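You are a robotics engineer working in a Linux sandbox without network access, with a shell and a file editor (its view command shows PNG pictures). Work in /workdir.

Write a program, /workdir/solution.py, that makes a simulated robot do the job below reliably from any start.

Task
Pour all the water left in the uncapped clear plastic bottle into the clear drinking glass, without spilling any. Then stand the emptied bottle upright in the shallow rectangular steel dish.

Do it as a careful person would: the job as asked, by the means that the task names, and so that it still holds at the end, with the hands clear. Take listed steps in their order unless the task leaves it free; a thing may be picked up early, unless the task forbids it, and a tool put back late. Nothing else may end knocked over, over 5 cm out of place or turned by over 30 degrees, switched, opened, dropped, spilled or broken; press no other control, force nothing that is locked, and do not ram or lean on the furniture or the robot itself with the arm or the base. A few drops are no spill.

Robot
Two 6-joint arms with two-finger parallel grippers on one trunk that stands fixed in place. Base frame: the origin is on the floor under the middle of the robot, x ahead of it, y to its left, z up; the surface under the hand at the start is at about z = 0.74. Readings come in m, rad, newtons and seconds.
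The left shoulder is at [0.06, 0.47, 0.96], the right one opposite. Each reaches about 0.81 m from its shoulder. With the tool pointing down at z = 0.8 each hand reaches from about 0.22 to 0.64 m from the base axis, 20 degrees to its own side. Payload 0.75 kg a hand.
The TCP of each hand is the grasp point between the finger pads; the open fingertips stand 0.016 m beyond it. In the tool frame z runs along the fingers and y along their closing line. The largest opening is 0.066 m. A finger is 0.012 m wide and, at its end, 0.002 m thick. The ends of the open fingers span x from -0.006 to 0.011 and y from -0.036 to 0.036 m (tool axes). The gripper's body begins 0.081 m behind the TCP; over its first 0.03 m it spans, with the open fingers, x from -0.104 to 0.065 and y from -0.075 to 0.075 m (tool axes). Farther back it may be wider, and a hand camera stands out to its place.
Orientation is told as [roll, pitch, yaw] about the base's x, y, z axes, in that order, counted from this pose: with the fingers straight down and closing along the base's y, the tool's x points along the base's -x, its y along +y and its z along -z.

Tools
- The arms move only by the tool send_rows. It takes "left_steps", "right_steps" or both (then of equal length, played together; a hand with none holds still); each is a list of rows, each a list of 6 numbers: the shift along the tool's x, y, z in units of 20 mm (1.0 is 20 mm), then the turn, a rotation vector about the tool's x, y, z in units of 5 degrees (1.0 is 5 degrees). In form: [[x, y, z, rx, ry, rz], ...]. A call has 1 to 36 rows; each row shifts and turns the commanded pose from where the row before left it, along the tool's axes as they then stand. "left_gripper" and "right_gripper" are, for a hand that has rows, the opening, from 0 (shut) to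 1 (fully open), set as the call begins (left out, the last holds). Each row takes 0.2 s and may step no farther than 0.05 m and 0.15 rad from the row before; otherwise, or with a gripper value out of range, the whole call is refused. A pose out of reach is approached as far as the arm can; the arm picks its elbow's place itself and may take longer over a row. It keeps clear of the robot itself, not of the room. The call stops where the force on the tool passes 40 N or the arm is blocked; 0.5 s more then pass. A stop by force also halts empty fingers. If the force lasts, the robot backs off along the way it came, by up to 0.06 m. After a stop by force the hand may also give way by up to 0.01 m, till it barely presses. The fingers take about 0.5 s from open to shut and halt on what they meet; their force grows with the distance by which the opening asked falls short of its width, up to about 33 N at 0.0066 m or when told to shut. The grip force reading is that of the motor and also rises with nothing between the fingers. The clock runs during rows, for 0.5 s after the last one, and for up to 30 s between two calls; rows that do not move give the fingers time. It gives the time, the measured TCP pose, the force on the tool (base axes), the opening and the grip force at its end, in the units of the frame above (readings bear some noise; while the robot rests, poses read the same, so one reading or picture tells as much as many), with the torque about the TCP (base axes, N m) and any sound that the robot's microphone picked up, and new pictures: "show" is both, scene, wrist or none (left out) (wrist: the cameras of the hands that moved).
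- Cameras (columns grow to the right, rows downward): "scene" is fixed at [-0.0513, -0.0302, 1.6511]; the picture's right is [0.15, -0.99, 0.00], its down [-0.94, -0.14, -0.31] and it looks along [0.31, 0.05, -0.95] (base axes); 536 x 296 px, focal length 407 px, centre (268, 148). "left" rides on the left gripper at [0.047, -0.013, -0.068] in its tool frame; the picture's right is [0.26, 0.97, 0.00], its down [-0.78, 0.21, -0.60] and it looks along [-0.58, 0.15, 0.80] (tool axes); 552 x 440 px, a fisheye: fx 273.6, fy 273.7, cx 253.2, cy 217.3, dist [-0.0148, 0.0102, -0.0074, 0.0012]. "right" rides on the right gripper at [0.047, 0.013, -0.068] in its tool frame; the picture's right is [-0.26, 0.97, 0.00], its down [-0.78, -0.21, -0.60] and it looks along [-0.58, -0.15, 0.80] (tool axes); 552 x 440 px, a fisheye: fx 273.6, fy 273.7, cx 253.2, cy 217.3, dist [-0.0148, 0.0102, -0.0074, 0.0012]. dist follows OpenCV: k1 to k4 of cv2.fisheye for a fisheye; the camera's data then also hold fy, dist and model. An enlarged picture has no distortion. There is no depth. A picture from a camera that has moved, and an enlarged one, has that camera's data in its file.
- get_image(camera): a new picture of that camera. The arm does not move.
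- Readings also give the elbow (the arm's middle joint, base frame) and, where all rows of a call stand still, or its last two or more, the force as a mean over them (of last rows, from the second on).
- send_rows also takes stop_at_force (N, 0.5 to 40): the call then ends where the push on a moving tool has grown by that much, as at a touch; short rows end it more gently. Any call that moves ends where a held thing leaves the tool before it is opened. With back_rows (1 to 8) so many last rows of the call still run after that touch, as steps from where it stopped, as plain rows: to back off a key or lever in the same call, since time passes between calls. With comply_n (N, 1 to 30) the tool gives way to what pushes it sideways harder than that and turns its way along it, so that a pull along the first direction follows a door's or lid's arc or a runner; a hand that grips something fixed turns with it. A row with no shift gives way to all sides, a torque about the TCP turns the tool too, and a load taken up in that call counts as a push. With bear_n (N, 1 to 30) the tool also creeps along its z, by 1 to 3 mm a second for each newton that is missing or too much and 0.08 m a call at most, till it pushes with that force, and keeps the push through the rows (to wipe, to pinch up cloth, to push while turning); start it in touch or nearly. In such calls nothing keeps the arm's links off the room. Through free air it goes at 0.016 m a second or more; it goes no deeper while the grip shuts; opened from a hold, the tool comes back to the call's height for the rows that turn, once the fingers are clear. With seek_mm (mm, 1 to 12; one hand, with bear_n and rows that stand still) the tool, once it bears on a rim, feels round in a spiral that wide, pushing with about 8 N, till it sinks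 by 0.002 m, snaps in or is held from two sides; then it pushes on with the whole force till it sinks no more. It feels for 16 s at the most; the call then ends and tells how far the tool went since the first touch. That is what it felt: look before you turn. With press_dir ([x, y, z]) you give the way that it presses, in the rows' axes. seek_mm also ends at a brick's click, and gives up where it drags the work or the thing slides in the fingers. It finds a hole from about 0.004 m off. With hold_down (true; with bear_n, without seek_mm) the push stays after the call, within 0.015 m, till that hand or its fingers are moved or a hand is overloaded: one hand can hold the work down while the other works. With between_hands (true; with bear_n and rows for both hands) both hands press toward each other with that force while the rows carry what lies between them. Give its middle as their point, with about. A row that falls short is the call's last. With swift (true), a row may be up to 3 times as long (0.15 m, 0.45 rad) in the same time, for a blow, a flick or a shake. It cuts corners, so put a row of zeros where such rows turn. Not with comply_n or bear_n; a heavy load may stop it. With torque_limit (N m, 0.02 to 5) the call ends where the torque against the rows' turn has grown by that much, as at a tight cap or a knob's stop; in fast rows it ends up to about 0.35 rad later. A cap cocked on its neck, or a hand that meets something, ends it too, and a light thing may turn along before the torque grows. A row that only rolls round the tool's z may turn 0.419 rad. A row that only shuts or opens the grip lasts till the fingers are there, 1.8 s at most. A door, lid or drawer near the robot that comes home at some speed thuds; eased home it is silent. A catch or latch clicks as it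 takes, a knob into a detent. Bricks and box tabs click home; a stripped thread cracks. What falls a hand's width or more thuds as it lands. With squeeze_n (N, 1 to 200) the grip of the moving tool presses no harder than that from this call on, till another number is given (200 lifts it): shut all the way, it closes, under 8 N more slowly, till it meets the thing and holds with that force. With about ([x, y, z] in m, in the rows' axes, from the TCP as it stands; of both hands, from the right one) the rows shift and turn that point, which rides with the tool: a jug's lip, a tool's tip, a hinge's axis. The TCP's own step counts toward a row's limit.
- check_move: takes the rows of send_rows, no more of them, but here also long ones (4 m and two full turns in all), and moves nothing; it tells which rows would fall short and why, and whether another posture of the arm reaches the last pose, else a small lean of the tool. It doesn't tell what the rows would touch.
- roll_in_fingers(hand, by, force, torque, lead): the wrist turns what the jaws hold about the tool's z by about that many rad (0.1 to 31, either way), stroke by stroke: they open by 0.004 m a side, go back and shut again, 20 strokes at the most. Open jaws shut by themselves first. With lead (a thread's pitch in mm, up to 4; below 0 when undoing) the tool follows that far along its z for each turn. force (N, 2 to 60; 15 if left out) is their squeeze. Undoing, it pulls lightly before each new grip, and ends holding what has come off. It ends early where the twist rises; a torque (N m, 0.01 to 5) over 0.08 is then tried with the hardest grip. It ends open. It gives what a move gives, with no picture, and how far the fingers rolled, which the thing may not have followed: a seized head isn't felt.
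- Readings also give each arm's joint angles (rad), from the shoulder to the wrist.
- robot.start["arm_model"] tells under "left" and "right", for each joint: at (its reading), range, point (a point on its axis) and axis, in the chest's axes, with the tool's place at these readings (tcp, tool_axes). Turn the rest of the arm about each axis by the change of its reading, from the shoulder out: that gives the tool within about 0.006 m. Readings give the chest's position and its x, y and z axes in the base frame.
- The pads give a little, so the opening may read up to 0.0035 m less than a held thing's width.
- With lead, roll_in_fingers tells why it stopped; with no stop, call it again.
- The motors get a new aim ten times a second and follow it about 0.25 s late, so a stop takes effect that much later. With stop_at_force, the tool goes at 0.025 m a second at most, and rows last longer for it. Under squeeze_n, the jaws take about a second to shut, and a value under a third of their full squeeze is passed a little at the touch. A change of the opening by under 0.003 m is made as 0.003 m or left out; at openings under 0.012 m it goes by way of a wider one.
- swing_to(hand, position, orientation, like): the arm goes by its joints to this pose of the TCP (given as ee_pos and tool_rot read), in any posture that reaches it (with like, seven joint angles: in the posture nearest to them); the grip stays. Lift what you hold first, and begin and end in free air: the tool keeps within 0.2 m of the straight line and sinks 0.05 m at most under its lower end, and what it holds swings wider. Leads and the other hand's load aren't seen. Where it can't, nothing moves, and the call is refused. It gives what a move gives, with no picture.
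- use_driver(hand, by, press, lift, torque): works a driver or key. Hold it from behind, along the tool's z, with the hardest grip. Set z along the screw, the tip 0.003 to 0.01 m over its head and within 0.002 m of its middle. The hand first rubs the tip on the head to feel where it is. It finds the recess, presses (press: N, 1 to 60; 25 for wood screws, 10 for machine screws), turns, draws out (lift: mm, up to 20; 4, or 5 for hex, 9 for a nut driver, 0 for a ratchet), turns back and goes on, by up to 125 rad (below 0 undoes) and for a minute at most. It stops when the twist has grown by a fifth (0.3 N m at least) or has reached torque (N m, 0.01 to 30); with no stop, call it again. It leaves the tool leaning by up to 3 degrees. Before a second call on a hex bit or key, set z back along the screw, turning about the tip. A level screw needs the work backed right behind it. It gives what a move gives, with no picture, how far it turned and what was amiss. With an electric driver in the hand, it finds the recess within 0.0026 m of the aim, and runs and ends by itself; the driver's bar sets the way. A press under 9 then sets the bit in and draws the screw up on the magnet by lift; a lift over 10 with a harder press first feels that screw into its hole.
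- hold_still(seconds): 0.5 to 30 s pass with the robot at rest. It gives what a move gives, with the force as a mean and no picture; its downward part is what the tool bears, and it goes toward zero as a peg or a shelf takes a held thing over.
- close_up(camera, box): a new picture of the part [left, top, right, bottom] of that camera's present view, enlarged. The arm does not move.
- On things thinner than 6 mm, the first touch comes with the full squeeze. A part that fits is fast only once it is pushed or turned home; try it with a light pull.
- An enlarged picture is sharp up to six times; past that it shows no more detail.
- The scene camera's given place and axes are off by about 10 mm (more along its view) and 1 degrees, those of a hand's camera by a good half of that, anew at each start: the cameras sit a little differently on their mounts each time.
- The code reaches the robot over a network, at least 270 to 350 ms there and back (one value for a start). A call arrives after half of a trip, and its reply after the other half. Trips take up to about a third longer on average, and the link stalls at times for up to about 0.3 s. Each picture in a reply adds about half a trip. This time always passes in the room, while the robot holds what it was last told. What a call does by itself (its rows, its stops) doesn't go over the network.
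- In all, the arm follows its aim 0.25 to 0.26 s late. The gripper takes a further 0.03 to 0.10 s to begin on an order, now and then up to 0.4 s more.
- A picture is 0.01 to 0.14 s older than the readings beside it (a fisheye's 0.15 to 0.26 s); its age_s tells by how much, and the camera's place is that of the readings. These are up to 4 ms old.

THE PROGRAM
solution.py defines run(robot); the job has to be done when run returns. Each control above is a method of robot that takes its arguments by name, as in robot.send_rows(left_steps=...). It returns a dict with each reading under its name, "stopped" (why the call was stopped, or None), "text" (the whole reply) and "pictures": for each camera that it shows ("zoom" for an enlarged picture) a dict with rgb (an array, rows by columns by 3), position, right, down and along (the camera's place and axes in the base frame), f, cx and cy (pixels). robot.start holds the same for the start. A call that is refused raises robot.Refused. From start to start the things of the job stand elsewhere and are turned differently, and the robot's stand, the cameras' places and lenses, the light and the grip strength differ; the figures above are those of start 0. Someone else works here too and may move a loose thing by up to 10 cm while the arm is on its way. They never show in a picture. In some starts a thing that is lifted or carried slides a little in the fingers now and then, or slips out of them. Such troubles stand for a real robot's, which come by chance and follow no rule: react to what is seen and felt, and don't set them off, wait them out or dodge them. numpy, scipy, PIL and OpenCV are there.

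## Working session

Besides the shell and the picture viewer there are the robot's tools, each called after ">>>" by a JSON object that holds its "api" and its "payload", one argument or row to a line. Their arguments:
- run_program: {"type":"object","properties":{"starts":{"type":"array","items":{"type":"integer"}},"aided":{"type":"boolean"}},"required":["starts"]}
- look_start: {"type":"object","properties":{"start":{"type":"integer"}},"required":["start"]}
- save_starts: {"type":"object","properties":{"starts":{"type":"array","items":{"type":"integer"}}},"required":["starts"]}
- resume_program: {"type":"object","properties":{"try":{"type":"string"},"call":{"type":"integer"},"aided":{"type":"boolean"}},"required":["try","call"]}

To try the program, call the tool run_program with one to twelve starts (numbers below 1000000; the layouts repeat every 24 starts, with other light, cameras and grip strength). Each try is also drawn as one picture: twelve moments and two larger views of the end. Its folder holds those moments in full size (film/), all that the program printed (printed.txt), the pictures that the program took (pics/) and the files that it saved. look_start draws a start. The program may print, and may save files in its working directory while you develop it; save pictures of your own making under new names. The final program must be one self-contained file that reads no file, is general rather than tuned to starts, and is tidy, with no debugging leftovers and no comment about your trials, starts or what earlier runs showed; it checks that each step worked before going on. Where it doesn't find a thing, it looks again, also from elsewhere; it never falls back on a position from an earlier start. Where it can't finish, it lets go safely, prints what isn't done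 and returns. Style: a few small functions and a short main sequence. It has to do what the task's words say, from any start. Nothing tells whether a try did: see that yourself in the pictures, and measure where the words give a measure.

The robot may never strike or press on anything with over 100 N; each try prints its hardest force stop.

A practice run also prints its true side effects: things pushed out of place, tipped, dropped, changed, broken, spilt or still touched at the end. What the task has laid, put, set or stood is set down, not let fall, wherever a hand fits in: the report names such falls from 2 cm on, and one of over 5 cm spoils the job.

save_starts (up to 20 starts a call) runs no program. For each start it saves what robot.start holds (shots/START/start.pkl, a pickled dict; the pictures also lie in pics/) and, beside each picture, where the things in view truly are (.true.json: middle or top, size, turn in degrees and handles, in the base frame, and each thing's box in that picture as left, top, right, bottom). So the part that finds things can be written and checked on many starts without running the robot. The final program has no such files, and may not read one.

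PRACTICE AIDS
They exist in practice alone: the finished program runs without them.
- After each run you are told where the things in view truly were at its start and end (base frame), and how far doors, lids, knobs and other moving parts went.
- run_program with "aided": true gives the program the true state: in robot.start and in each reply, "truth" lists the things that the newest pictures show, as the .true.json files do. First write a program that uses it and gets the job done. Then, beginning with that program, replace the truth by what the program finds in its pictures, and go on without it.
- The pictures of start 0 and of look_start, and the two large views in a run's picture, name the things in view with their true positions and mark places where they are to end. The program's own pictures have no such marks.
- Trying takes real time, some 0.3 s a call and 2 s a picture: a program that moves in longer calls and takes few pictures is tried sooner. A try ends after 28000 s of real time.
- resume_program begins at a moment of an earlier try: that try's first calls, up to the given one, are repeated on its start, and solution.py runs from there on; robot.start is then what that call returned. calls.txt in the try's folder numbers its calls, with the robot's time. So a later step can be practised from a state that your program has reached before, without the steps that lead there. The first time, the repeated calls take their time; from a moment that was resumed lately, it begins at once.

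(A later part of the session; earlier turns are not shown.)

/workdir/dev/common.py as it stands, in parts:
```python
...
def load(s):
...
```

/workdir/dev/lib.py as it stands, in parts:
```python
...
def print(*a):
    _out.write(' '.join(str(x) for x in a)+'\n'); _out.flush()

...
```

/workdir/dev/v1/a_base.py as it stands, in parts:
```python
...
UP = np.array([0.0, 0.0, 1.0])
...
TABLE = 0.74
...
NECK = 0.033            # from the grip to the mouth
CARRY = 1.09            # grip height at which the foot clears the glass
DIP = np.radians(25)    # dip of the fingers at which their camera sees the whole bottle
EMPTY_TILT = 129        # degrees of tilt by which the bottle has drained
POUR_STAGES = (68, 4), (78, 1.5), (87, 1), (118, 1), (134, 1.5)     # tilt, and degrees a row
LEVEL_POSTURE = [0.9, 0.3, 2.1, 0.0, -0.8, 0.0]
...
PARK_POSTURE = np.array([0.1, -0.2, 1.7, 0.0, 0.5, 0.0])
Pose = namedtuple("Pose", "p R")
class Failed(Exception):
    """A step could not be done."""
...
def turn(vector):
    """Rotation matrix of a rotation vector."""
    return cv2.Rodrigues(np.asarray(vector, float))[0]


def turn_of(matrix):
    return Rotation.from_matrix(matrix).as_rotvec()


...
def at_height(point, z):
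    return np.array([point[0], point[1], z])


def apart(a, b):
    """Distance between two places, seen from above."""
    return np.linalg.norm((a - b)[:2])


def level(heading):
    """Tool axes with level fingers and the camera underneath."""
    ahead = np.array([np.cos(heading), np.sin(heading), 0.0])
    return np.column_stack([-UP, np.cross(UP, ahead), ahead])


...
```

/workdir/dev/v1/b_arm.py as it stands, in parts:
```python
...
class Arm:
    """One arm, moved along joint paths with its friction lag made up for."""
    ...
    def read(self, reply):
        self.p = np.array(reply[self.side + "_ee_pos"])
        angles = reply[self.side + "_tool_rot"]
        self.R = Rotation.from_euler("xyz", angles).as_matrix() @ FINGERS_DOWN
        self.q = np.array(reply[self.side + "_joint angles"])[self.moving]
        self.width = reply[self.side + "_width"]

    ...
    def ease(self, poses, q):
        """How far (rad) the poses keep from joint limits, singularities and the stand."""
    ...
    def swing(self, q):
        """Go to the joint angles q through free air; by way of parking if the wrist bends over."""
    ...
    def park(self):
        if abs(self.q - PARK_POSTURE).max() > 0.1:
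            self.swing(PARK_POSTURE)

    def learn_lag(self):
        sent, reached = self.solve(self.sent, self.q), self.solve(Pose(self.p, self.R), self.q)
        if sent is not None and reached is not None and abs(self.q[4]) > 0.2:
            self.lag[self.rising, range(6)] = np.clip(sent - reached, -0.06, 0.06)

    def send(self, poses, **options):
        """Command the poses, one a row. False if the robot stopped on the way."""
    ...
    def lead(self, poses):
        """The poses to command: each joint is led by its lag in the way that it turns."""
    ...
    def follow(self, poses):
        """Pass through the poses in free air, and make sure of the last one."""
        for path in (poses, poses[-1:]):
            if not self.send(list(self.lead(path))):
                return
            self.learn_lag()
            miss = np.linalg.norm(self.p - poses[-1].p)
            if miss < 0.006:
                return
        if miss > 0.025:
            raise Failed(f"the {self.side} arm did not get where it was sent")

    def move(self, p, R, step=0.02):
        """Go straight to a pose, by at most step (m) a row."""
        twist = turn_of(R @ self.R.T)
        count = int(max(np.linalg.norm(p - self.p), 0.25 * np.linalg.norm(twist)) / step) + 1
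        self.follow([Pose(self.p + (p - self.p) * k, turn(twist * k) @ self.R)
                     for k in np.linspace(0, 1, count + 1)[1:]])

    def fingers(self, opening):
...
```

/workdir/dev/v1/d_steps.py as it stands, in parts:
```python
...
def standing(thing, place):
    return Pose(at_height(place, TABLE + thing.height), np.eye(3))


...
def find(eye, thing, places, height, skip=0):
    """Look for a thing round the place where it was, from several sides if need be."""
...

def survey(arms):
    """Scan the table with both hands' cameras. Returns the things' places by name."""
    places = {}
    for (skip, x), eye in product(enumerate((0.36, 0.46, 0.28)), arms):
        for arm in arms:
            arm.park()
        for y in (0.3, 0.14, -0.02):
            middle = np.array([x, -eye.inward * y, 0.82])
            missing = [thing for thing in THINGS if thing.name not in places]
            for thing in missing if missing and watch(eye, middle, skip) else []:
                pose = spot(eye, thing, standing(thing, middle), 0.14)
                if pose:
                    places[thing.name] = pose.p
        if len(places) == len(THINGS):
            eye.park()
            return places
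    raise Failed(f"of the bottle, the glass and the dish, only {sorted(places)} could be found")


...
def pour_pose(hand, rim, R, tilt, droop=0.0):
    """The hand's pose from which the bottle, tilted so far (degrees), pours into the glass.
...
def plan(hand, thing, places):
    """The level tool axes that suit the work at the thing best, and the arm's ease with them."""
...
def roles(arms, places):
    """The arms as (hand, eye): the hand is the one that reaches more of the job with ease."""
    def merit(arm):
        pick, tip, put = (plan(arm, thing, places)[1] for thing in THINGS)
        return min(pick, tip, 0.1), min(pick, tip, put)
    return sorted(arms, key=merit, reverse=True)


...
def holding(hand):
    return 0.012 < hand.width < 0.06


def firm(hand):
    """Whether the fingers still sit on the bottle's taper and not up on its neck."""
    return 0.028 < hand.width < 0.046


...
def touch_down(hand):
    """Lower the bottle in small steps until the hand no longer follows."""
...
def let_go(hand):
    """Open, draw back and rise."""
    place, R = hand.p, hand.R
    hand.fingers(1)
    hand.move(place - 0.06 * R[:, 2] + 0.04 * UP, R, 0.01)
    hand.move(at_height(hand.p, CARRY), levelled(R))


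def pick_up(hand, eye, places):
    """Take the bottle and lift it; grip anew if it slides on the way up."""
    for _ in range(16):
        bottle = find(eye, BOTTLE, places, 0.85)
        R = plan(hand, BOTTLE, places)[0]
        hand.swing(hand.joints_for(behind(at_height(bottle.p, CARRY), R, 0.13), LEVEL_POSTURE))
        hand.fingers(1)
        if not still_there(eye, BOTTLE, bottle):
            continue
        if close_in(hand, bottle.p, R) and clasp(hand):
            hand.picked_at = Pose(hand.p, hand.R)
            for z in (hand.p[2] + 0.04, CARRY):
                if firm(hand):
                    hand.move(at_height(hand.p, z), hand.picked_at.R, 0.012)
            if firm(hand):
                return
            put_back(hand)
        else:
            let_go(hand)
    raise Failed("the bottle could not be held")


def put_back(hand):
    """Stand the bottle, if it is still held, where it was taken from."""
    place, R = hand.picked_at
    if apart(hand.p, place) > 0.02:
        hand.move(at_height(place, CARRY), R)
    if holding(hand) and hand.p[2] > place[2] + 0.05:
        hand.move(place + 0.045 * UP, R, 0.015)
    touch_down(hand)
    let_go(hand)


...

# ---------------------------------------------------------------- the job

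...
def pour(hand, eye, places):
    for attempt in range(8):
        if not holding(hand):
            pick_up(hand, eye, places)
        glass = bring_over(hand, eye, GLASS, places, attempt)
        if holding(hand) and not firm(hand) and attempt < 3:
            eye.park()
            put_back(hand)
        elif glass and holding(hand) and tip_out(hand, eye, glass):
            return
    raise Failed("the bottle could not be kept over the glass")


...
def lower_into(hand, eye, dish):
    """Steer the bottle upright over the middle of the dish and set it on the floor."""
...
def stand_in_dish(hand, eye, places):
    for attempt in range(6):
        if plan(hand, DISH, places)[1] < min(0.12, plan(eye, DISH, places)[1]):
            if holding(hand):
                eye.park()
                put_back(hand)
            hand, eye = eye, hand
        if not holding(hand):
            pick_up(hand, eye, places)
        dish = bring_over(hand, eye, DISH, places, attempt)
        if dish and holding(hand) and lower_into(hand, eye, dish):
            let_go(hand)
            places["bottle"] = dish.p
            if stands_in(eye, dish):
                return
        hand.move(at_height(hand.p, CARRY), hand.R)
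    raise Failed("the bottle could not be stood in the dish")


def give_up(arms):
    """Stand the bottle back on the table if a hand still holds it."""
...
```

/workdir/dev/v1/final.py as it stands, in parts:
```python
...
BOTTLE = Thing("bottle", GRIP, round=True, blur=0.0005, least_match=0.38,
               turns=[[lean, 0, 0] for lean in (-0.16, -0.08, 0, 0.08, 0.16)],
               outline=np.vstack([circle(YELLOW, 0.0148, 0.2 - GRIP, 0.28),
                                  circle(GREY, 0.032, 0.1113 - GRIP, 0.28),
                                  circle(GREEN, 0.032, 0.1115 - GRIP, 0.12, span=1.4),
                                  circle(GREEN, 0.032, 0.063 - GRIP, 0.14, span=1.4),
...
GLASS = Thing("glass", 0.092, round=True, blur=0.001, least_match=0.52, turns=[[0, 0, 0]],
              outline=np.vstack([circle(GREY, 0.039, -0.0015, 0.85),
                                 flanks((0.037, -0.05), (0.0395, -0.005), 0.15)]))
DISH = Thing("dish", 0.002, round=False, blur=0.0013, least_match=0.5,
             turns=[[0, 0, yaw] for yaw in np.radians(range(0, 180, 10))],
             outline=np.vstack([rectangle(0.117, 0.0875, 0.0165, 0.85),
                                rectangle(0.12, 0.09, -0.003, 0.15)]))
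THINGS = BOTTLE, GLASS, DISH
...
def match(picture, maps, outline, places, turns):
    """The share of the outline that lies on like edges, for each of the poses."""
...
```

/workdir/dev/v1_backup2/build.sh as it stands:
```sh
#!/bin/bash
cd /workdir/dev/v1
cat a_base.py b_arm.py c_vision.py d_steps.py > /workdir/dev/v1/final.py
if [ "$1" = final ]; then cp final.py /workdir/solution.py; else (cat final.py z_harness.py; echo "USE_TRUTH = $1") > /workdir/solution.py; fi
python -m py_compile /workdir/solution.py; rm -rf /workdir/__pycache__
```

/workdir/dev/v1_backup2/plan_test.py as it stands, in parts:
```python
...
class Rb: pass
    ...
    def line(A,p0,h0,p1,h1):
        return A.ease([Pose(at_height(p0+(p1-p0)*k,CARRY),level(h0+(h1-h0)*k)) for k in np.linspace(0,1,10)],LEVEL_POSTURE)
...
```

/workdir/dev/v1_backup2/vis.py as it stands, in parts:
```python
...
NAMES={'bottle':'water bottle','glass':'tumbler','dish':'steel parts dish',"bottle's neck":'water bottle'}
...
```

```bash
cd /workdir/dev; cat prof.py | head -50; cat v1/show.py; cat v1/rep.py; cat v1/mouth.py; cat v1/wet.py; cat v1/plan3.py; cat ../shots/0/pics/*scene.true.json 2>/dev/null | head -c 1500; ls ../shots/0 ../shots/0/pics
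```

```text
import json,numpy as np,cv2
p=json.load(open('/workdir/runs/003_start19/pics/001_zoom.json')); im=cv2.imread('/workdir/runs/003_start19/pics/001_zoom.png')
S=4; im=cv2.resize(im,None,fx=S,fy=S,interpolation=cv2.INTER_CUBIC)
def pr(P):
    v=P-np.array(p['position']); z=v@p['along']; return np.c_[p['cx']+p['f']*(v@p['right'])/z,p['cy']+p['f']*(v@p['down'])/z]
a=np.linspace(0,2*np.pi,100)
off=np.array([float(x) for x in __import__('sys').argv[1:3]])
for h,r in [(0.004,0.03),(0.02,0.032),(0.068,0.031),(0.118,0.031),(0.135,0.032),(0.192,0.016),(0.213,0.013)]:
    uv=(pr(np.c_[0.432+r*np.cos(a),-0.005+r*np.sin(a),0*a+0.74+h])+off)*S
    for u in uv: cv2.circle(im,(int(u[0]),int(u[1])),1,(0,0,255),-1)
cv2.imwrite('w.png',im[100:1150,800:1350])
from vis import *
TH={t.name:t for t in (BOTTLE,GLASS,DISH)}
def tile(run,i,k,size=400,crop=True):
    L=pickle.load(open(f'/workdir/runs/{run}/log.pkl','rb'))[i]; pic=L['pics'][min(k,len(L['pics'])-1)]
    items=[(TH[L['thing']],Pose(*L['got']))] if L['got'] else []
    if k==0 or not items:
        im=np.zeros((552,552,3),np.uint8); h,w=pic['rgb'].shape[:2]; im[:h,:w]=pic['rgb']
        for t,P in items:
            for z in project(pic,P.p+t.outline[::2,:3]@P.R.T): cv2.circle(im,(int(z.real),int(z.imag)),1,(255,0,255),-1)
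        im=cv2.resize(im,(size,size),interpolation=cv2.INTER_AREA); cv2.putText(im,f"{run} {i} {L['thing']}",(3,size-5),0,0.45,(255,255,0),1); return im
    return draw(pic,items,size,0.1,f"{run} {i} {L['thing']}")
if __name__=='__main__':
    items=eval(sys.argv[1]); n=int(sys.argv[2]) if len(sys.argv)>2 else 4
    sheet([tile(r,i,k,1600//n) for r,i,k in items],n)
import sys,glob,pickle,re,numpy as np
for r in sorted(glob.glob('/workdir/runs/'+sys.argv[1]+'*'),key=lambda r:int(r.split('start')[-1])):
    txt=open(r+'/out.txt').read().split('\n'); L=pickle.load(open(r+'/log.pkl','rb'))
    ev=[]; lastw={}; lastpos={}
    for l in txt:
        m=re.match(r'\s*([\d.]+) ([lr]) (\S+)\s+\[(.*?)\] w (\S+) (.*)',l)
        if m:
            t,side,wh,p,w,rest=m.groups(); w=float(w); wh=wh.replace('stand_in_dish','sid')
            if 'stopped' in rest: ev.append(f'{t} STOP {wh} {rest[:70]}')
            if wh.endswith('clasp/fingers') and w<0.06: ev.append(f'{t} {side} clasp {w*1000:.0f}')
            elif 0.01<lastw.get(side,0)<0.06 and w<lastw[side]-0.0015: ev.append(f'{t} slide {lastw[side]*1000:.0f}>{w*1000:.0f} {wh.split("/",1)[-1]}')
            lastw[side]=w
        elif 'NOT THERE' in l or ('None None' in l and 'survey' not in l): ev.append('!!'+l.strip()[:70])
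        elif 'Error' in l or 'Traceback' in l: ev.append(l)
    for i,l in enumerate(L):
        for k in ('tumbler','steel parts dish'):
            t=l['truth'].get(k)
            if t:
                if k in lastpos and np.linalg.norm(np.subtract(t['centre'],lastpos[k]))>0.003: ev.append(f'MOVED {k} {lastpos[k]}>{t["centre"]} at {i} {l["where"]}')
                lastpos[k]=t['centre']
        if l['got'] and l['true'] and l['reach'] and np.linalg.norm(l['got'][0]-l['true'][0])>0.07: ev.append(f'FALSE {i} {l["thing"]} {l["where"]} {l["fits"][-1][1]:.2f}')
    bs=[l['truth']['water bottle']['centre'] for l in L if l['truth'].get('water bottle') and ('survey' in l['where'] or 'pour/pick_up' in l['where'])]
    for u,v in zip(bs,bs[1:]):
        if np.linalg.norm(np.subtract(u,v))>0.015: ev.append(f'MOVED bottle {u}>{v}')
    b=L[-1]['truth']['water bottle']; d=L[-1]['truth']['steel parts dish']
    mins={k:min([l['fits'][-1][1] for l in L if l['thing']==k and l['got'] and l['reach']] or [0]) for k in ('bottle','glass','dish')}
    n68=sum('tip_out/measure' in l['where'] for l in L); nlow=sum('lower_into/measure' in l['where'] for l in L); ns=sum('survey' in l['where'] for l in L)
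    print(r.split('/')[-1],'end',(np.subtract(b['centre'],d['centre'])*1000).round(),b['tilt'],'min',[round(float(v),2) for v in mins.values()],'n',ns,n68,nlow,open(r+'/printed.txt').read().strip()[-150:])
    print('     ','; '.join(ev))
import sys,glob,pickle,numpy as np
np.set_printoptions(suppress=True,linewidth=200)
for r in sorted(glob.glob('/workdir/runs/'+sys.argv[1]+'*'),key=lambda r:(r.split('_')[0],int(r.split('start')[-1]))):
    L=pickle.load(open(r+'/log.pkl','rb')); row=[]
    for l in L:
        if 'tip_out' in l['where'] and l['thing']=='bottle' and l['got']:
            b=l['truth']['water bottle']; g=np.array(l['truth']['tumbler']['centre']); g[2]=.832
            if not 83<b["tilt"]<145: continue
            ax=l['got'][1][:,2]; fl=ax*[1,1,0]; fl/=np.linalg.norm(fl); a=np.radians(b['tilt'])
            m=np.array(b['centre'])+0.107*(fl*np.sin(a)+np.array([0,0,np.cos(a)]))-g
            side=np.cross(fl,[0,0,1])
            row.append(f"{b['tilt']:3d}:({m@fl*1000:3.0f},{m@side*1000:3.0f},{m[2]*1000:3.0f})")
    print(r.split('/')[-1].ljust(13),' '.join(row))
from vis import *
import glob
tiles=[]
for r in sorted(glob.glob('/workdir/runs/'+sys.argv[1]+'*')):
    L=pickle.load(open(r+'/log.pkl','rb'))
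    S=[l for l in L if l['thing']=='glass' and 'still' in l]; dry=[l for l in S if l['truth']['water bottle']['tilt']<92][-1]
    A,B=dry['pics'][0],S[-1]['pics'][0]
    a,b=[cv2.GaussianBlur(p['rgb'].astype(np.float32),(0,0),1.2) for p in (A,B)]
    if a.shape!=b.shape: b=cv2.resize(b,a.shape[1::-1])
    d=np.log((b+5)/(a+5)).mean(2); d-=cv2.medianBlur(np.clip(128+d*200,0,255).astype(np.uint8),41)/200-.64; d=np.clip(128+d*900,0,255).astype(np.uint8)
    im=np.zeros((552,552,3),np.uint8); im[:d.shape[0],:d.shape[1]]=d[...,None]; n=int(sys.argv[2]); im=cv2.resize(im,(1500//n,1500//n),interpolation=cv2.INTER_AREA)
    cv2.putText(im,r.split('/')[-1],(3,14),0,0.45,(255,255,0),1); tiles.append(im)
sheet(tiles,n)
from vis import *
exec(open('d_steps.py').read())
class Rb:
    class Refused(Exception): pass
for s in range(24):
    d,th=load(s); r=Rb(); r.start=d; L,Rt=Arm(r,'left'),Arm(r,'right')
    pl={t.name:np.array(th[NAMES[t.name]]['centre']) for t in (BOTTLE,GLASS,DISH)}
    h,e=roles([L,Rt],pl); R,ease=plan(h,GLASS,pl)
    P=pour_pose(h,standing(GLASS,pl['glass']).p,R,120,5); g=P.p+P.R@[-.1,0,-.1]
    if g[0]<0.27: print(s,h.side,pl['glass'][:2],'heading',np.degrees(np.arctan2(R[1,2],R[0,2])).round(),'ease',round(ease,2),'housing',g)
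{"time_s": 0.0, "things": [{"name": "water bottle", "centre": [0.234, 0.071, 0.846], "size": [0.064, 0.064, 0.213], "yaw": 26.0, "tilt": 0, "foot_top_z": [0.74, 0.953], "box": [215, 111, 249, 164]}, {"name": "tumbler", "centre": [0.38, 0.137, 0.786], "size": [0.08, 0.078, 0.092], "yaw": 155.0, "tilt": 0, "foot_top_z": [0.74, 0.832], "box": [197, 61, 233, 106]}, {"name": "steel parts dish", "top": [0.256, -0.107, 0.742], "size": [0.11, 0.08], "yaw": -5.0}, {"name": "steel parts dish", "centre": [0.256, -0.107, 0.75], "size": [0.12, 0.09, 0.02], "yaw": -5.0, "tilt": 0, "foot_top_z": [0.74, 0.76], "box": [288, 123, 336, 178]}, {"name": "cell checker", "centre": [0.53, -0.11, 0.749], "size": [0.09, 0.062, 0.019], "yaw": -90.0, "tilt": 0, "foot_top_z": [0.74, 0.759], "box": [307, 37, 345, 65]}, {"name": "elevator stick", "centre": [0.582, 0.053, 0.81], "handles": [[0.582, 0.053, 0.812]], "moves": "turns", "axis": [0.0, 1.0, 0.0], "pivot": [0.582, 0.053, 0.777], "now": 0.0, "shut_open": [0.0, 26.0]}, {"name": "aileron gimbal", "centre": [0.582, 0.053, 0.777], "handles": [[0.582, 0.053, 0.811]], "moves": "turns", "axis": [1.0, 0.0, 0.0], "pivot": [0.582, 0.053, 0.777], "now": 0.0, "shut_open": [0.0, 26.0], "box": [260, 10, 269, 23]}, {"name": "checker lead", "centre": [0.599, -0.15, 0.743], "corners": [[0.631, -0.192, 0.745], [0.634, -0.109, 0.742], [0.542, -0.156, 0.75], [0.552, -0.186, 0.746]], "top_z": 0.751}, {"name": "radio transmitter", "centre": [0.584, 0.1, 0.768], "size": [../shots/0:
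pics
start.pkl

../shots/0/pics:
000_left.json
000_left.png
000_left.true.json
000_right.json
000_right.png
000_right.true.json
000_scene.json
000_scene.png
000_scene.true.json
```

```bash
cd /workdir/runs; python - <<'EOF'
import glob,re,numpy as np
# width against true grip height, from clasp lines
rows=[]
for f in sorted(glob.glob('01[1-8]_*/out.txt')):
    for l in open(f):
        m=re.match(r'\s*([\d.]+) ([lr]) (\S+)\s+\[(.*?)\] w ([\d.]+)',l)
        if m and 'clasp/fingers' in m.group(3) and float(m.group(5))<0.06:
            rows.append((f[:14],float(m.group(4).split()[2]),float(m.group(5))))
a=np.array([r[1:] for r in rows]); print(len(a)); 
print(np.sort(a[:,1]))
EOF
ls 018_start1020/pics | head -5
```

```text
77
[0.0288 0.029  0.0292 0.0294 0.0294 0.0294 0.0294 0.0296 0.0298 0.03
 0.0308 0.0309 0.0311 0.0315 0.0318 0.0318 0.0325 0.0325 0.0325 0.0325
 0.0325 0.0326 0.0327 0.0329 0.033  0.0331 0.0333 0.0343 0.0344 0.0344
 0.0347 0.0351 0.0352 0.0352 0.0352 0.036  0.036  0.0362 0.0364 0.0367
 0.0367 0.0367 0.0367 0.037  0.037  0.037  0.037  0.0372 0.0373 0.0374
 0.0376 0.0376 0.0377 0.0377 0.0378 0.0378 0.0378 0.0379 0.038  0.038
 0.0381 0.0381 0.0381 0.0382 0.0382 0.0383 0.0385 0.0385 0.0386 0.0386
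 0.0387 0.0387 0.0389 0.0391 0.0395 0.0396 0.0429]
000_left.json
000_left.png
000_right.json
000_right.png
000_scene.json
```

```bash
cd /workdir/dev/v1; cat vis.py; python - <<'EOF'
from vis import *
L=pickle.load(open('/workdir/runs/018_start1020/log.pkl','rb'))
ims=[]
for i in (9,10,17,19):
    im=L[i]['pics'][-1]['rgb']; s=520/max(im.shape[:2]); im=cv2.resize(im,None,fx=s,fy=s); c=np.zeros((520,400 if i<17 else 520,3),np.uint8); c[:im.shape[0],:min(im.shape[1],c.shape[1])]=im[:,:c.shape[1]]; ims.append(c)
cv2.imwrite('/workdir/dev/w.png',np.hstack(ims)[...,::-1])
EOF
```

```text
import sys,time,pickle; sys.path.insert(0,'/workdir/dev')
exec(''.join(open('/workdir/dev/v1/'+f).read() for f in ('a_base.py','b_arm.py','c_vision.py')))
from common import load
np.set_printoptions(precision=3,suppress=True,linewidth=220)
NAMES={'bottle':'water bottle','glass':'tumbler','dish':'steel parts dish',"bottle's neck":'water bottle'}
def draw(pic,items,size=400,pad=0.25,text=''):
    allp=np.concatenate([project(pic,P.p+t.outline[:,:3]@P.R.T) for t,P in items]) if items else np.array([0,552+440j])
    c=complex((allp.real.min()+allp.real.max())/2,(allp.imag.min()+allp.imag.max())/2); h=max(np.ptp(allp.real),np.ptp(allp.imag))*(0.5+pad)
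    k=size/(2*h); M=np.array([[k,0,size/2-k*c.real],[0,k,size/2-k*c.imag]])
    im=cv2.warpAffine(np.ascontiguousarray(pic['rgb']),M,(size,size),flags=cv2.INTER_CUBIC)
    for t,P in items:
        u=(project(pic,P.p+(t.outline[:,:3]+t.outline[:,3:6])/2@P.R.T)-c)*k+size/2*(1+1j)
        for z in u: cv2.circle(im,(int(z.real*16),int(z.imag*16)),14,(255,0,255),-1,cv2.LINE_AA,4)
    cv2.putText(im,text,(3,14),0,0.45,(0,0,0),3); cv2.putText(im,text,(3,14),0,0.45,(255,255,0),1)
    return im
def sheet(tiles,n,name='/workdir/dev/w.png'):
    tiles=list(tiles)
    while len(tiles)%n: tiles.append(0*tiles[0])
    cv2.imwrite(name,np.vstack([np.hstack(tiles[i:i+n]) for i in range(0,len(tiles),n)])[:,:,::-1])
```

View /workdir/dev/w.png

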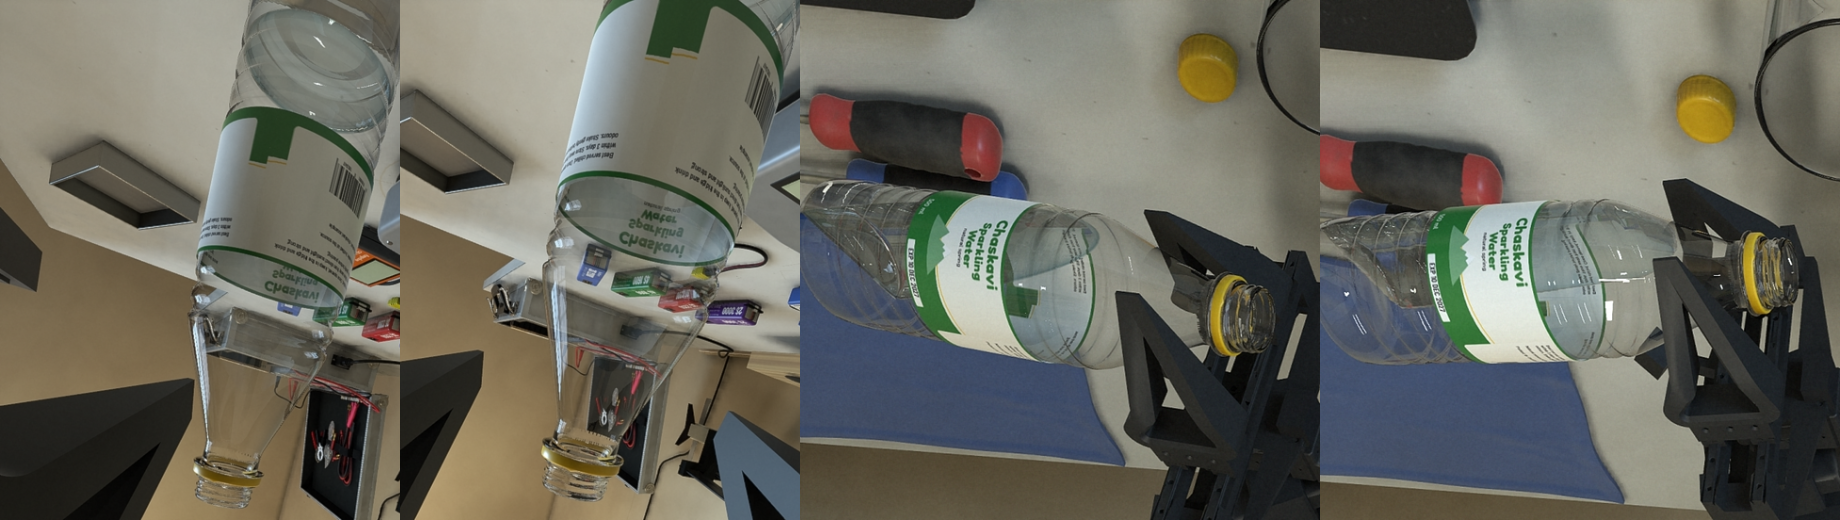

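```bash
cd /workdir/dev/v1; cat ../common.py; python - <<'EOF'
import json,glob,numpy as np,re
np.set_printoptions(precision=3,suppress=True,linewidth=200)
allt={}
lay={}
for s in range(40):
    d={}
    for f in glob.glob(f'/workdir/shots/{s}/pics/*.true.json'):
        for t in json.load(open(f))['things']:
            if 'centre' in t: d[t['name']]=t
    lay[s]=d
    for k,t in d.items(): allt.setdefault(k,[]).append(t)
for k,v in allt.items():
    c=np.array([t['centre'] for t in v]); t=v[0]
    if c[:,0].min()<0.62: print(k.ljust(28),len(v),c.min(0),c.max(0),t.get('size'),t.get('yaw'),t.get('foot_top_z'),t.get('top_z'))
for s in range(24):
    d=lay[s]; print(s,*[np.array(d[k]['centre'][:2]) if k in d else None for k in ('water bottle','tumbler','steel parts dish')])
rows=[]
for f in sorted(glob.glob('/workdir/runs/01[1-8]_*/out.txt')):
    for l in open(f):
        m=re.match(r'\s*([\d.]+) ([lr]) (\S+)\s+\[(.*?)\] w ([\d.]+) .*?\[(.*?)\] (\d+) ([\d.]+)',l)
        if m and 0.012<float(m.group(5))<0.06 and int(m.group(7))<10 and 'lower_into' in m.group(3): rows.append((float(m.group(5)),float(m.group(4).split()[2])-float(m.group(8))))
a=np.array(rows)
for lo in np.arange(.018,.044,.002):
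    k=(a[:,0]>=lo)&(a[:,0]<lo+.002)
    if k.any(): print(round(lo+.001,3),k.sum(),np.percentile(a[k,1],[0,50,100]))
EOF
```

```text
import pickle, json, numpy as np, glob, os
def load(s):
    d=pickle.load(open(f'/workdir/shots/{s}/start.pkl','rb'))
    th={}
    for c in ['scene','left','right']:
        for t in json.load(open(f'/workdir/shots/{s}/pics/000_{c}.true.json'))['things']:
            k=t['name']+('_top' if 'top' in t else '')
            th.setdefault(k,t)
    return d,th
water bottle                 40 [ 0.234 -0.064  0.846] [0.504 0.116 0.846] [0.064, 0.064, 0.213] 26.0 [0.74, 0.953] None
tumbler                      40 [0.228 0.08  0.786] [0.467 0.368 0.786] [0.08, 0.078, 0.092] 155.0 [0.74, 0.832] None
steel parts dish             40 [ 0.256 -0.25   0.75 ] [ 0.464 -0.057  0.75 ] [0.12, 0.09, 0.02] -5.0 [0.74, 0.76] None
cell checker                 37 [ 0.53  -0.16   0.749] [ 0.63  -0.06   0.749] [0.09, 0.062, 0.019] -90.0 [0.74, 0.759] None
elevator stick               33 [0.582 0.003 0.81 ] [0.682 0.103 0.81 ] None None None None
aileron gimbal               35 [0.582 0.003 0.777] [0.682 0.103 0.777] None None None None
checker lead                 22 [ 0.599 -0.2    0.743] [ 0.649 -0.1    0.743] None None None 0.751
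radio transmitter            35 [0.584 0.05  0.768] [0.684 0.15  0.768] [0.18, 0.223, 0.055] -90.0 [0.74, 0.795] None
three-cell battery pack      15 [ 0.528 -0.396  0.754] [ 0.578 -0.296  0.754] [0.114, 0.034, 0.029] -76.0 [0.74, 0.769] None
kitchen scale tare button    39 [0.479 0.235 0.759] [0.579 0.335 0.759] None None None None
rudder gimbal                31 [0.582 0.097 0.777] [0.682 0.197 0.777] None None None None
lid                          24 [0.35  0.4   0.746] [0.45  0.5   0.746] [0.032, 0.032, 0.013] -90.0 [0.74, 0.753] None
kitchen scale                19 [0.565 0.29  0.749] [0.665 0.39  0.749] [0.17, 0.22, 0.018] -90.0 [0.74, 0.758] None
checker step key             18 [ 0.512 -0.188  0.759] [ 0.562 -0.088  0.759] None None None None
cross screwdriver            2 [0.575 0.505 0.755] [0.625 0.505 0.755] [0.204, 0.034, 0.031] -2.0 [0.74, 0.771] None
four-cell battery pack       2 [ 0.6   -0.381  0.754] [ 0.65  -0.281  0.754] [0.114, 0.034, 0.029] -99.0 [0.74, 0.769] None
throttle stick               12 [0.568 0.097 0.806] [0.668 0.147 0.806] None None None None
0 [0.234 0.071] [0.38  0.137] [ 0.256 -0.107]
1 [0.285 0.097] [0.365 0.346] [ 0.464 -0.115]
2 [0.299 0.05 ] [0.374 0.336] [ 0.282 -0.091]
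3 [0.405 0.115] [0.337 0.29 ] [ 0.295 -0.092]
4 [ 0.284 -0.064] [0.326 0.22 ] [ 0.461 -0.149]
5 [0.345 0.07 ] [0.412 0.368] [ 0.293 -0.1  ]
6 [ 0.3   -0.057] [0.249 0.08 ] [ 0.258 -0.24 ]
7 [0.325 0.094] [0.467 0.166] [ 0.447 -0.113]
8 [ 0.251 -0.052] [0.376 0.183] [ 0.423 -0.14 ]
9 [0.274 0.013] [0.405 0.105] [ 0.285 -0.162]
10 [0.504 0.051] [0.339 0.272] [ 0.342 -0.166]
11 [0.344 0.044] [0.407 0.161] [ 0.425 -0.112]
12 [0.402 0.102] [0.276 0.354] [ 0.312 -0.212]
13 [0.405 0.047] [0.265 0.296] [ 0.366 -0.239]
14 [0.304 0.041] [0.228 0.185] [ 0.345 -0.14 ]
15 [ 0.367 -0.015] [0.325 0.175] [ 0.318 -0.184]
16 [0.341 0.068] [0.407 0.363] [ 0.307 -0.188]
17 [0.256 0.033] [0.333 0.296] [ 0.305 -0.235]
18 [0.236 0.021] [0.317 0.312] [ 0.299 -0.213]
19 [ 0.432 -0.005] [0.392 0.144] [ 0.426 -0.25 ]
20 [0.291 0.116] [0.247 0.224] [ 0.365 -0.207]
21 [0.24  0.005] [0.341 0.289] [ 0.338 -0.235]
22 [ 0.384 -0.024] [0.291 0.174] [ 0.29  -0.159]
23 [0.439 0.084] [0.422 0.262] [ 0.423 -0.057]
0.021 14 [0.205 0.208 0.212]
0.025 18 [0.19  0.194 0.206]
0.027 2 [0.194 0.195 0.196]
0.029 16 [0.183 0.187 0.191]
0.031 12 [0.173 0.181 0.186]
0.033 46 [0.17  0.177 0.189]
0.035 33 [0.169 0.177 0.18 ]
0.037 55 [0.167 0.176 0.181]
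0.039 14 [0.164 0.168 0.171]
```

```bash
cd /workdir/dev/v1; python - <<'EOF'
import json,glob,numpy as np,re
np.set_printoptions(precision=3,suppress=True,linewidth=200)
for s in range(40):
    d={}
    for f in glob.glob(f'/workdir/shots/{s}/pics/*.true.json'):
        for t in json.load(open(f))['things']:
            if 'centre' in t: d[t['name']]=t
    b,g,h=[np.array(d[k]['centre'][:2]) for k in ('water bottle','tumbler','steel parts dish')]
    out=[]
    for a,c in ((g,h),(b,h),(b,g)):
        P=np.linspace(a,c,60); best=(9,'')
        for k,t in d.items():
            if k in ('water bottle','tumbler','steel parts dish') or 'size' not in t or t['foot_top_z'][1]<0.762: continue
            y=np.radians(t['yaw']); R=np.array([[np.cos(y),-np.sin(y)],[np.sin(y),np.cos(y)]])
            q=np.maximum(abs((P-t['centre'][:2])@R)-np.array(t['size'][:2])/2,0); best=min(best,(round(np.linalg.norm(q,axis=1).min()-.032,3),k[:8]))
        out.append(best)
    P=np.linspace(b,h,60)
    if s<24: print(s,[(float(a),k) for a,k in out],'b->dish vs glass',round(np.linalg.norm(P-g,axis=1).min()-.072,3),'g-dish',round(np.linalg.norm(g-h),2))
EOF
```

```text
0 [(0.06, 'radio tr'), (0.197, 'radio tr'), (0.06, 'radio tr')] b->dish vs glass 0.088 g-dish 0.27
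1 [(0.051, 'radio tr'), (0.093, 'radio tr'), (0.166, 'radio tr')] b->dish vs glass 0.19 g-dish 0.47
2 [(0.085, 'radio tr'), (0.142, 'radio tr'), (0.088, 'radio tr')] b->dish vs glass 0.224 g-dish 0.44
3 [(0.108, 'radio tr'), (0.035, 'radio tr'), (0.035, 'radio tr')] b->dish vs glass 0.116 g-dish 0.38
4 [(0.063, 'radio tr'), (0.093, 'radio tr'), (0.174, 'radio tr')] b->dish vs glass 0.215 g-dish 0.39
5 [(0.119, 'radio tr'), (0.146, 'radio tr'), (0.115, 'radio tr')] b->dish vs glass 0.233 g-dish 0.48
6 [(0.188, 'radio tr'), (0.141, 'radio tr'), (0.141, 'radio tr')] b->dish vs glass 0.074 g-dish 0.32
7 [(0.023, 'radio tr'), (0.096, 'radio tr'), (0.023, 'radio tr')] b->dish vs glass 0.087 g-dish 0.28
8 [(0.039, 'radio tr'), (0.124, 'radio tr'), (0.064, 'radio tr')] b->dish vs glass 0.194 g-dish 0.33
9 [(0.085, 'radio tr'), (0.213, 'radio tr'), (0.085, 'radio tr')] b->dish vs glass 0.088 g-dish 0.29
10 [(9.0, ''), (9.0, ''), (9.0, '')] b->dish vs glass 0.204 g-dish 0.44
11 [(9.0, ''), (9.0, ''), (9.0, '')] b->dish vs glass 0.061 g-dish 0.27
12 [(0.142, 'radio tr'), (0.038, 'radio tr'), (0.038, 'radio tr')] b->dish vs glass 0.21 g-dish 0.57
13 [(0.111, 'three-ce'), (0.035, 'radio tr'), (0.035, 'radio tr')] b->dish vs glass 0.214 g-dish 0.54
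14 [(0.139, 'radio tr'), (0.125, 'radio tr'), (0.136, 'radio tr')] b->dish vs glass 0.091 g-dish 0.35
15 [(0.115, 'radio tr'), (0.076, 'radio tr'), (0.076, 'radio tr')] b->dish vs glass 0.123 g-dish 0.36
16 [(0.113, 'radio tr'), (0.15, 'radio tr'), (0.118, 'radio tr')] b->dish vs glass 0.23 g-dish 0.56
17 [(0.113, 'radio tr'), (0.169, 'three-ce'), (0.132, 'radio tr')] b->dish vs glass 0.202 g-dish 0.53
18 [(0.128, 'radio tr'), (0.194, 'radio tr'), (0.151, 'radio tr')] b->dish vs glass 0.23 g-dish 0.53
19 [(0.087, 'radio tr'), (0.06, 'radio tr'), (0.06, 'radio tr')] b->dish vs glass 0.082 g-dish 0.4
20 [(0.127, 'three-ce'), (0.121, 'radio tr'), (0.15, 'radio tr')] b->dish vs glass 0.045 g-dish 0.45
21 [(0.1, 'radio tr'), (0.138, 'three-ce'), (0.125, 'radio tr')] b->dish vs glass 0.229 g-dish 0.52
22 [(0.15, 'radio tr'), (0.063, 'radio tr'), (0.063, 'radio tr')] b->dish vs glass 0.147 g-dish 0.33
23 [(0.068, 'radio tr'), (0.052, 'radio tr'), (0.052, 'radio tr')] b->dish vs glass 0.107 g-dish 0.32
```

```bash
cd /workdir/dev; rm -rf v1_backup3; cp -r v1 v1_backup3; cd v1; python - <<'EOF'
import re
def sub(f,a,b):
    s=open(f).read(); assert s.count(a)==1,(f,a,s.count(a)); open(f,'w').write(s.replace(a,b))
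sub('a_base.py','POUR_STAGES = (68, 4), (78, 1.5), (87, 1), (118, 1), (134, 1.5)','POUR_STAGES = (68, 4), (78, 1.5), (87, 1), (118, 1.5), (134, 1.5)')
sub('a_base.py','''def level(heading):''','''def line(start, end, step):
    """Poses on the straight way from start to end, at most step (m) apart."""
    shift, twist = end.p - start.p, turn_of(end.R @ start.R.T)
    count = int(max(np.linalg.norm(shift), 0.25 * np.linalg.norm(twist)) / step) + 1
    return [Pose(start.p + shift * k, turn(twist * k) @ start.R)
            for k in np.linspace(0, 1, count + 1)[1:]]


def level(heading):''')
sub('b_arm.py','''        twist = turn_of(R @ self.R.T)
        count = int(max(np.linalg.norm(p - self.p), 0.25 * np.linalg.norm(twist)) / step) + 1
        self.follow([Pose(self.p + (p - self.p) * k, turn(twist * k) @ self.R)
                     for k in np.linspace(0, 1, count + 1)[1:]])
''','''        self.follow(line(Pose(self.p, self.R), Pose(p, R), step))
''')
sub('d_steps.py','''    """Take the bottle and lift it; grip anew if it slides on the way up."""''','''    """Take the bottle and lift it off the table; grip anew if it slides."""''')
sub('d_steps.py','''            for z in (hand.p[2] + 0.04, CARRY):
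                if firm(hand):
                    hand.move(at_height(hand.p, z), hand.picked_at.R, 0.012)
            if firm(hand):
                return
            put_back(hand)
''','''            hand.move(hand.p + LIFT * UP, hand.R, 0.012)
            if firm(hand):
                return
            put_back(hand, eye, places)
''')
s=open('d_steps.py').read()
i=s.index('def put_back'); j=s.index('# ---------------------------------------------------------------- the job')
s=s[:i]+'''def carry(hand, eye, goal, places, berth=0.18):
    """Carry the bottle to the goal pose: high within berth (m) of the glass, else low.

    It passes over the place that it was taken from, if that is on the way, as
    the table is known to be clear there. False if it does not get to the goal.
    """
    eye.park()
    now = Pose(hand.p, hand.R)
    by = hand.picked_at if apart(hand.picked_at.p, goal.p) < apart(now.p, goal.p) else now
    low = TABLE + LIFT + np.interp(hand.width, *TAPER)
    way = [Pose(at_height(p, np.interp(apart(p, places["glass"]) - berth, (0, 0.08), (CARRY, low))), R)
           for p, R in line(now, by, 0.015) + line(by, goal, 0.015)]
    hand.follow(line(now, way[0], 0.012) + way + line(way[-1], goal, 0.012))
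    places["bottle"] = hand.p
    if not holding(hand):
        let_go(hand)
    return holding(hand) and apart(hand.p, goal.p) < 0.03


def put_back(hand, eye, places):
    """Stand the bottle where it was taken from."""
    place, R = hand.picked_at
    if apart(hand.p, place) < 0.02 or carry(hand, eye, Pose(place + LIFT * UP, R), places):
        touch_down(hand)
        let_go(hand)


def bring_over(hand, eye, thing, places, attempt):
    """Carry the bottle to above the thing. Returns its pose, or None if they have not met."""
    place, R = places[thing.name], plan(hand, thing, places)[0]
    z, berth, look_at = (CARRY, 0.18, 0.9) if thing is GLASS else (1.0, 0.08, 0.85)
    if not carry(hand, eye, Pose(at_height(place, z), R), places, berth):
        return None
    pose = find(eye, thing, places, look_at, attempt % 2)
    return pose if apart(pose.p, place) < 0.06 else None


'''+s[j:]
open('d_steps.py','w').write(s)
sub('d_steps.py','''            eye.park()
            put_back(hand)
        elif glass''','''            put_back(hand, eye, places)
        elif glass''')
sub('d_steps.py','''                eye.park()
                put_back(hand)
            hand, eye''','''                put_back(hand, eye, places)
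            hand, eye''')
sub('d_steps.py','''                return
        hand.move(at_height(hand.p, CARRY), hand.R)
''','''                return
''')
sub('a_base.py','''CARRY = 1.09 ''','''TAPER = (0.021, 0.039), (0.205, 0.168)      # the bottle's width, and the height at which it has it
LIFT = 0.038            # of the bottle's foot over the table while it is carried
CARRY = 1.09 ''')
EOF
grep -n "put_back\|def give_up" d_steps.py
```

```text
190:            put_back(hand, eye, places)
215:def put_back(hand, eye, places):
275:            put_back(hand, eye, places)
311:                put_back(hand, eye, places)
324:def give_up(arms):
331:                put_back(hand)
```

```bash
cd /workdir/dev/v1; python - <<'EOF'
def sub(f,a,b):
    s=open(f).read(); assert s.count(a)==1,(f,a,s.count(a)); open(f,'w').write(s.replace(a,b))
sub('a_base.py','LIFT = 0.038 ','LIFT = 0.04  ')
s=open('d_steps.py').read()
i=s.index('def carry'); j=s.index('# ---------------------------------------------------------------- the job')
s=s[:i]+'''def way_to(hand, goal, glass, berth):
    """Poses that take the bottle to the goal: high within berth (m) of the glass, else low.

    They pass the place that it was taken from, if that is on the way, as the
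    table is known to be clear there.
    """
    now = Pose(hand.p, hand.R)
    by = hand.picked_at if apart(hand.picked_at.p, goal.p) < apart(now.p, goal.p) else now
    heights = CARRY, TABLE + LIFT + np.interp(hand.width, *TAPER)
    way = [Pose(at_height(p, np.interp(apart(p, glass), (berth, berth + 0.08), heights)), R)
           for p, R in line(now, by, 0.015) + line(by, goal, 0.015)]
    return line(now, way[0], 0.012) + way + line(way[-1], goal, 0.012)


def carry(hand, eye, goal, places, berth=0.18):
    """Carry the bottle to the goal pose, with the eye out of the way. False if it is lost."""
    eye.park()
    for _ in range(3):
        if not holding(hand) or hand.follow(way_to(hand, goal, places["glass"], berth)):
            break
    places["bottle"] = hand.p
    return holding(hand)


def put_back(hand, eye, places):
    """Stand the bottle where it was taken from."""
    place, R = hand.picked_at
    if np.linalg.norm(hand.p - place) > LIFT + 0.015:
        carry(hand, eye, Pose(place + LIFT * UP, R), places)
    touch_down(hand)
    let_go(hand)


def bring_over(hand, eye, thing, places, attempt):
    """Carry the bottle to above the thing. Returns its pose, or None if they have not met."""
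    place, R = places[thing.name], plan(hand, thing, places)[0]
    z, berth, look_at = (CARRY, 0.18, 0.9) if thing is GLASS else (1.0, 0.08, 0.85)
    if not carry(hand, eye, Pose(at_height(place, z), R), places, berth):
        let_go(hand)
        return None
    pose = find(eye, thing, places, look_at, attempt % 2)
    return pose if apart(pose.p, place) < 0.06 else None


'''+s[j:]
i=s.index('def give_up')
s=s[:i]+'''def give_up(arms, places):
    """Stand the bottle back on the table if a hand still holds it."""
    for hand, eye in (arms, arms[::-1]):
        if holding(hand):
            with suppress(Failed, hand.robot.Refused):
                put_back(hand, eye, places)


def run(robot):
    arms, places = [Arm(robot, "left"), Arm(robot, "right")], {}
    not_done = ["pouring the water into the glass", "standing the bottle in the dish"]
    try:
        survey(arms, places)
        hand, eye = roles(arms, places)
        pour(hand, eye, places)
        not_done.pop(0)
        stand_in_dish(hand, eye, places)
    except (Failed, robot.Refused) as trouble:
        give_up(arms, places)
        print(f"Not done: {' and '.join(not_done)}, because {trouble}.")
'''
open('d_steps.py','w').write(s)
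sub('d_steps.py','''def survey(arms):
    """Scan the table with both hands' cameras. Returns the things' places by name."""
    places = {}
''','''def survey(arms, places):
    """Scan the table with both hands' cameras, and note the things' places by name."""
''')
sub('d_steps.py','''            return places
''','''            return
''')
sub('d_steps.py','''        if dish and holding(hand) and lower_into(hand, eye, dish):
            let_go(hand)
            places["bottle"] = dish.p
''','''        if dish and (lower_into(hand, eye, dish) or not holding(hand)):
            let_go(hand)
''')
sub('d_steps.py','''        elif glass and holding(hand) and tip_out''','''        elif glass and tip_out''')
sub('b_arm.py','''        """Pass through the poses in free air, and make sure of the last one."""
        for path in (poses, poses[-1:]):
            if not self.send(list(self.lead(path))):
                return
            self.learn_lag()
            miss = np.linalg.norm(self.p - poses[-1].p)
            if miss < 0.006:
                return
        if miss > 0.025:
            raise Failed(f"the {self.side} arm did not get where it was sent")
''','''        """Pass through the poses and make sure of the last. False if the load slips on the way."""
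        for path in (poses, poses[-1:]):
            if not self.send(list(self.lead(path))):
                return False
            self.learn_lag()
            miss = np.linalg.norm(self.p - poses[-1].p)
            if miss < 0.006:
                break
        if miss > 0.025:
            raise Failed(f"the {self.side} arm did not get where it was sent")
        return True
''')
sub('b_arm.py','''            self.swing(PARK_POSTURE)
''','''            with suppress(self.robot.Refused):
                self.swing(PARK_POSTURE)
''')
EOF
cat > plan4.py <<'EOF'
from vis import *
exec(open('d_steps.py').read())
class Rb:
    class Refused(Exception): pass
for s in range(24):
    d,th=load(s); r=Rb(); r.start=d; L,Rt=Arm(r,'left'),Arm(r,'right')
    pl={t.name:np.array(th[NAMES[t.name]]['centre']) for t in (BOTTLE,GLASS,DISH)}
    h,e=roles([L,Rt],pl); (Rb_,e1),(Rg,e2),(Rd,e3)=[plan(h,t,pl) for t in THINGS]
    h.picked_at=Pose(at_height(pl['bottle'],.916),Rb_); h.width=.037
    h.p,h.R=h.picked_at.p+.04*UP,Rb_; w1=way_to(h,Pose(at_height(pl['glass'],CARRY),Rg),pl['glass'],.18)
    swap=e3<min(.12,plan(e,DISH,pl)[1])
    h.p,h.R=pour_pose(h,standing(GLASS,pl['glass']).p,Rg,0)
    if swap:
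        w2=way_to(h,Pose(h.picked_at.p+.04*UP,Rb_),pl['glass'],.18); a=h.ease(w2,LEVEL_POSTURE)
        e.picked_at=Pose(at_height(pl['bottle'],.916),plan(e,BOTTLE,pl)[0]); e.width=.037; e.p,e.R=e.picked_at.p+.04*UP,e.picked_at.R
        w3=way_to(e,Pose(at_height(pl['dish'],1.0),plan(e,DISH,pl)[0]),pl['glass'],.08); b=e.ease(w3,LEVEL_POSTURE)
        print(s,h.side,'swap',np.round([e1,e2,e3,plan(e,BOTTLE,pl)[1],plan(e,DISH,pl)[1]],2),np.round([h.ease(w1,LEVEL_POSTURE),a,b],2),len(w1),len(w2),len(w3))
    else:
        w2=way_to(h,Pose(at_height(pl['dish'],1.0),Rd),pl['glass'],.08)
        print(s,h.side,np.round([e1,e2,e3],2),np.round([h.ease(w1,LEVEL_POSTURE),h.ease(w2,LEVEL_POSTURE)],2),len(w1),len(w2),'low rows',sum(p.p[2]<.962 for p in w2))
EOF
python plan4.py; ./build.sh False
```

```text
0 right [0.4  0.31 0.32] [0.33 0.36] 28 36 low rows 15
1 left [0.27 0.3  0.31] [0.24 0.37] 23 49 low rows 29
2 left [0.4  0.31 0.4 ] [0.28 0.4 ] 25 43 low rows 24
3 left [0.4 0.3 0.4] [0.24 0.4 ] 29 40 low rows 21
4 left [0.4  0.33 0.23] [0.23 0.29] 25 45 low rows 26
5 left [0.4  0.34 0.4 ] [0.24 0.36] 26 46 low rows 26
6 left [0.4  0.4  0.23] [0.4  0.29] 28 34 low rows 14
7 left [0.35 0.4  0.34] [0.4 0.4] 28 40 low rows 18
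8 left [0.4  0.4  0.31] [0.39 0.38] 23 44 low rows 24
9 left [0.4 0.4 0.4] [0.4 0.4] 29 36 low rows 14
10 left [0.4  0.31 0.36] [0.29 0.4 ] 24 47 low rows 30
11 left [0.4  0.4  0.38] [0.4 0.4] 27 35 low rows 11
12 left [0.4  0.11 0.26] [0.08 0.13] 24 51 low rows 34
13 left swap [0.4  0.17 0.08 0.4  0.3 ] [0.01 0.19 0.4 ] 25 28 26
14 left [0.4  0.27 0.4 ] [0.3  0.34] 29 34 low rows 15
15 left [0.4  0.38 0.33] [0.37 0.4 ] 28 36 low rows 17
16 left [0.4  0.33 0.34] [0.22 0.35] 26 50 low rows 31
17 left [0.4  0.29 0.19] [0.22 0.26] 24 49 low rows 30
18 left [0.4  0.28 0.27] [0.13 0.26] 26 49 low rows 30
19 right [0.4  0.28 0.35] [0.3  0.33] 28 38 low rows 19
20 left [0.24 0.28 0.21] [0.16 0.27] 26 42 low rows 21
21 left [0.4  0.3  0.15] [0.26 0.21] 25 50 low rows 31
22 left [0.4  0.35 0.4 ] [0.28 0.4 ] 26 37 low rows 19
23 left [0.4 0.4 0.4] [0.35 0.4 ] 29 34 low rows 14
```

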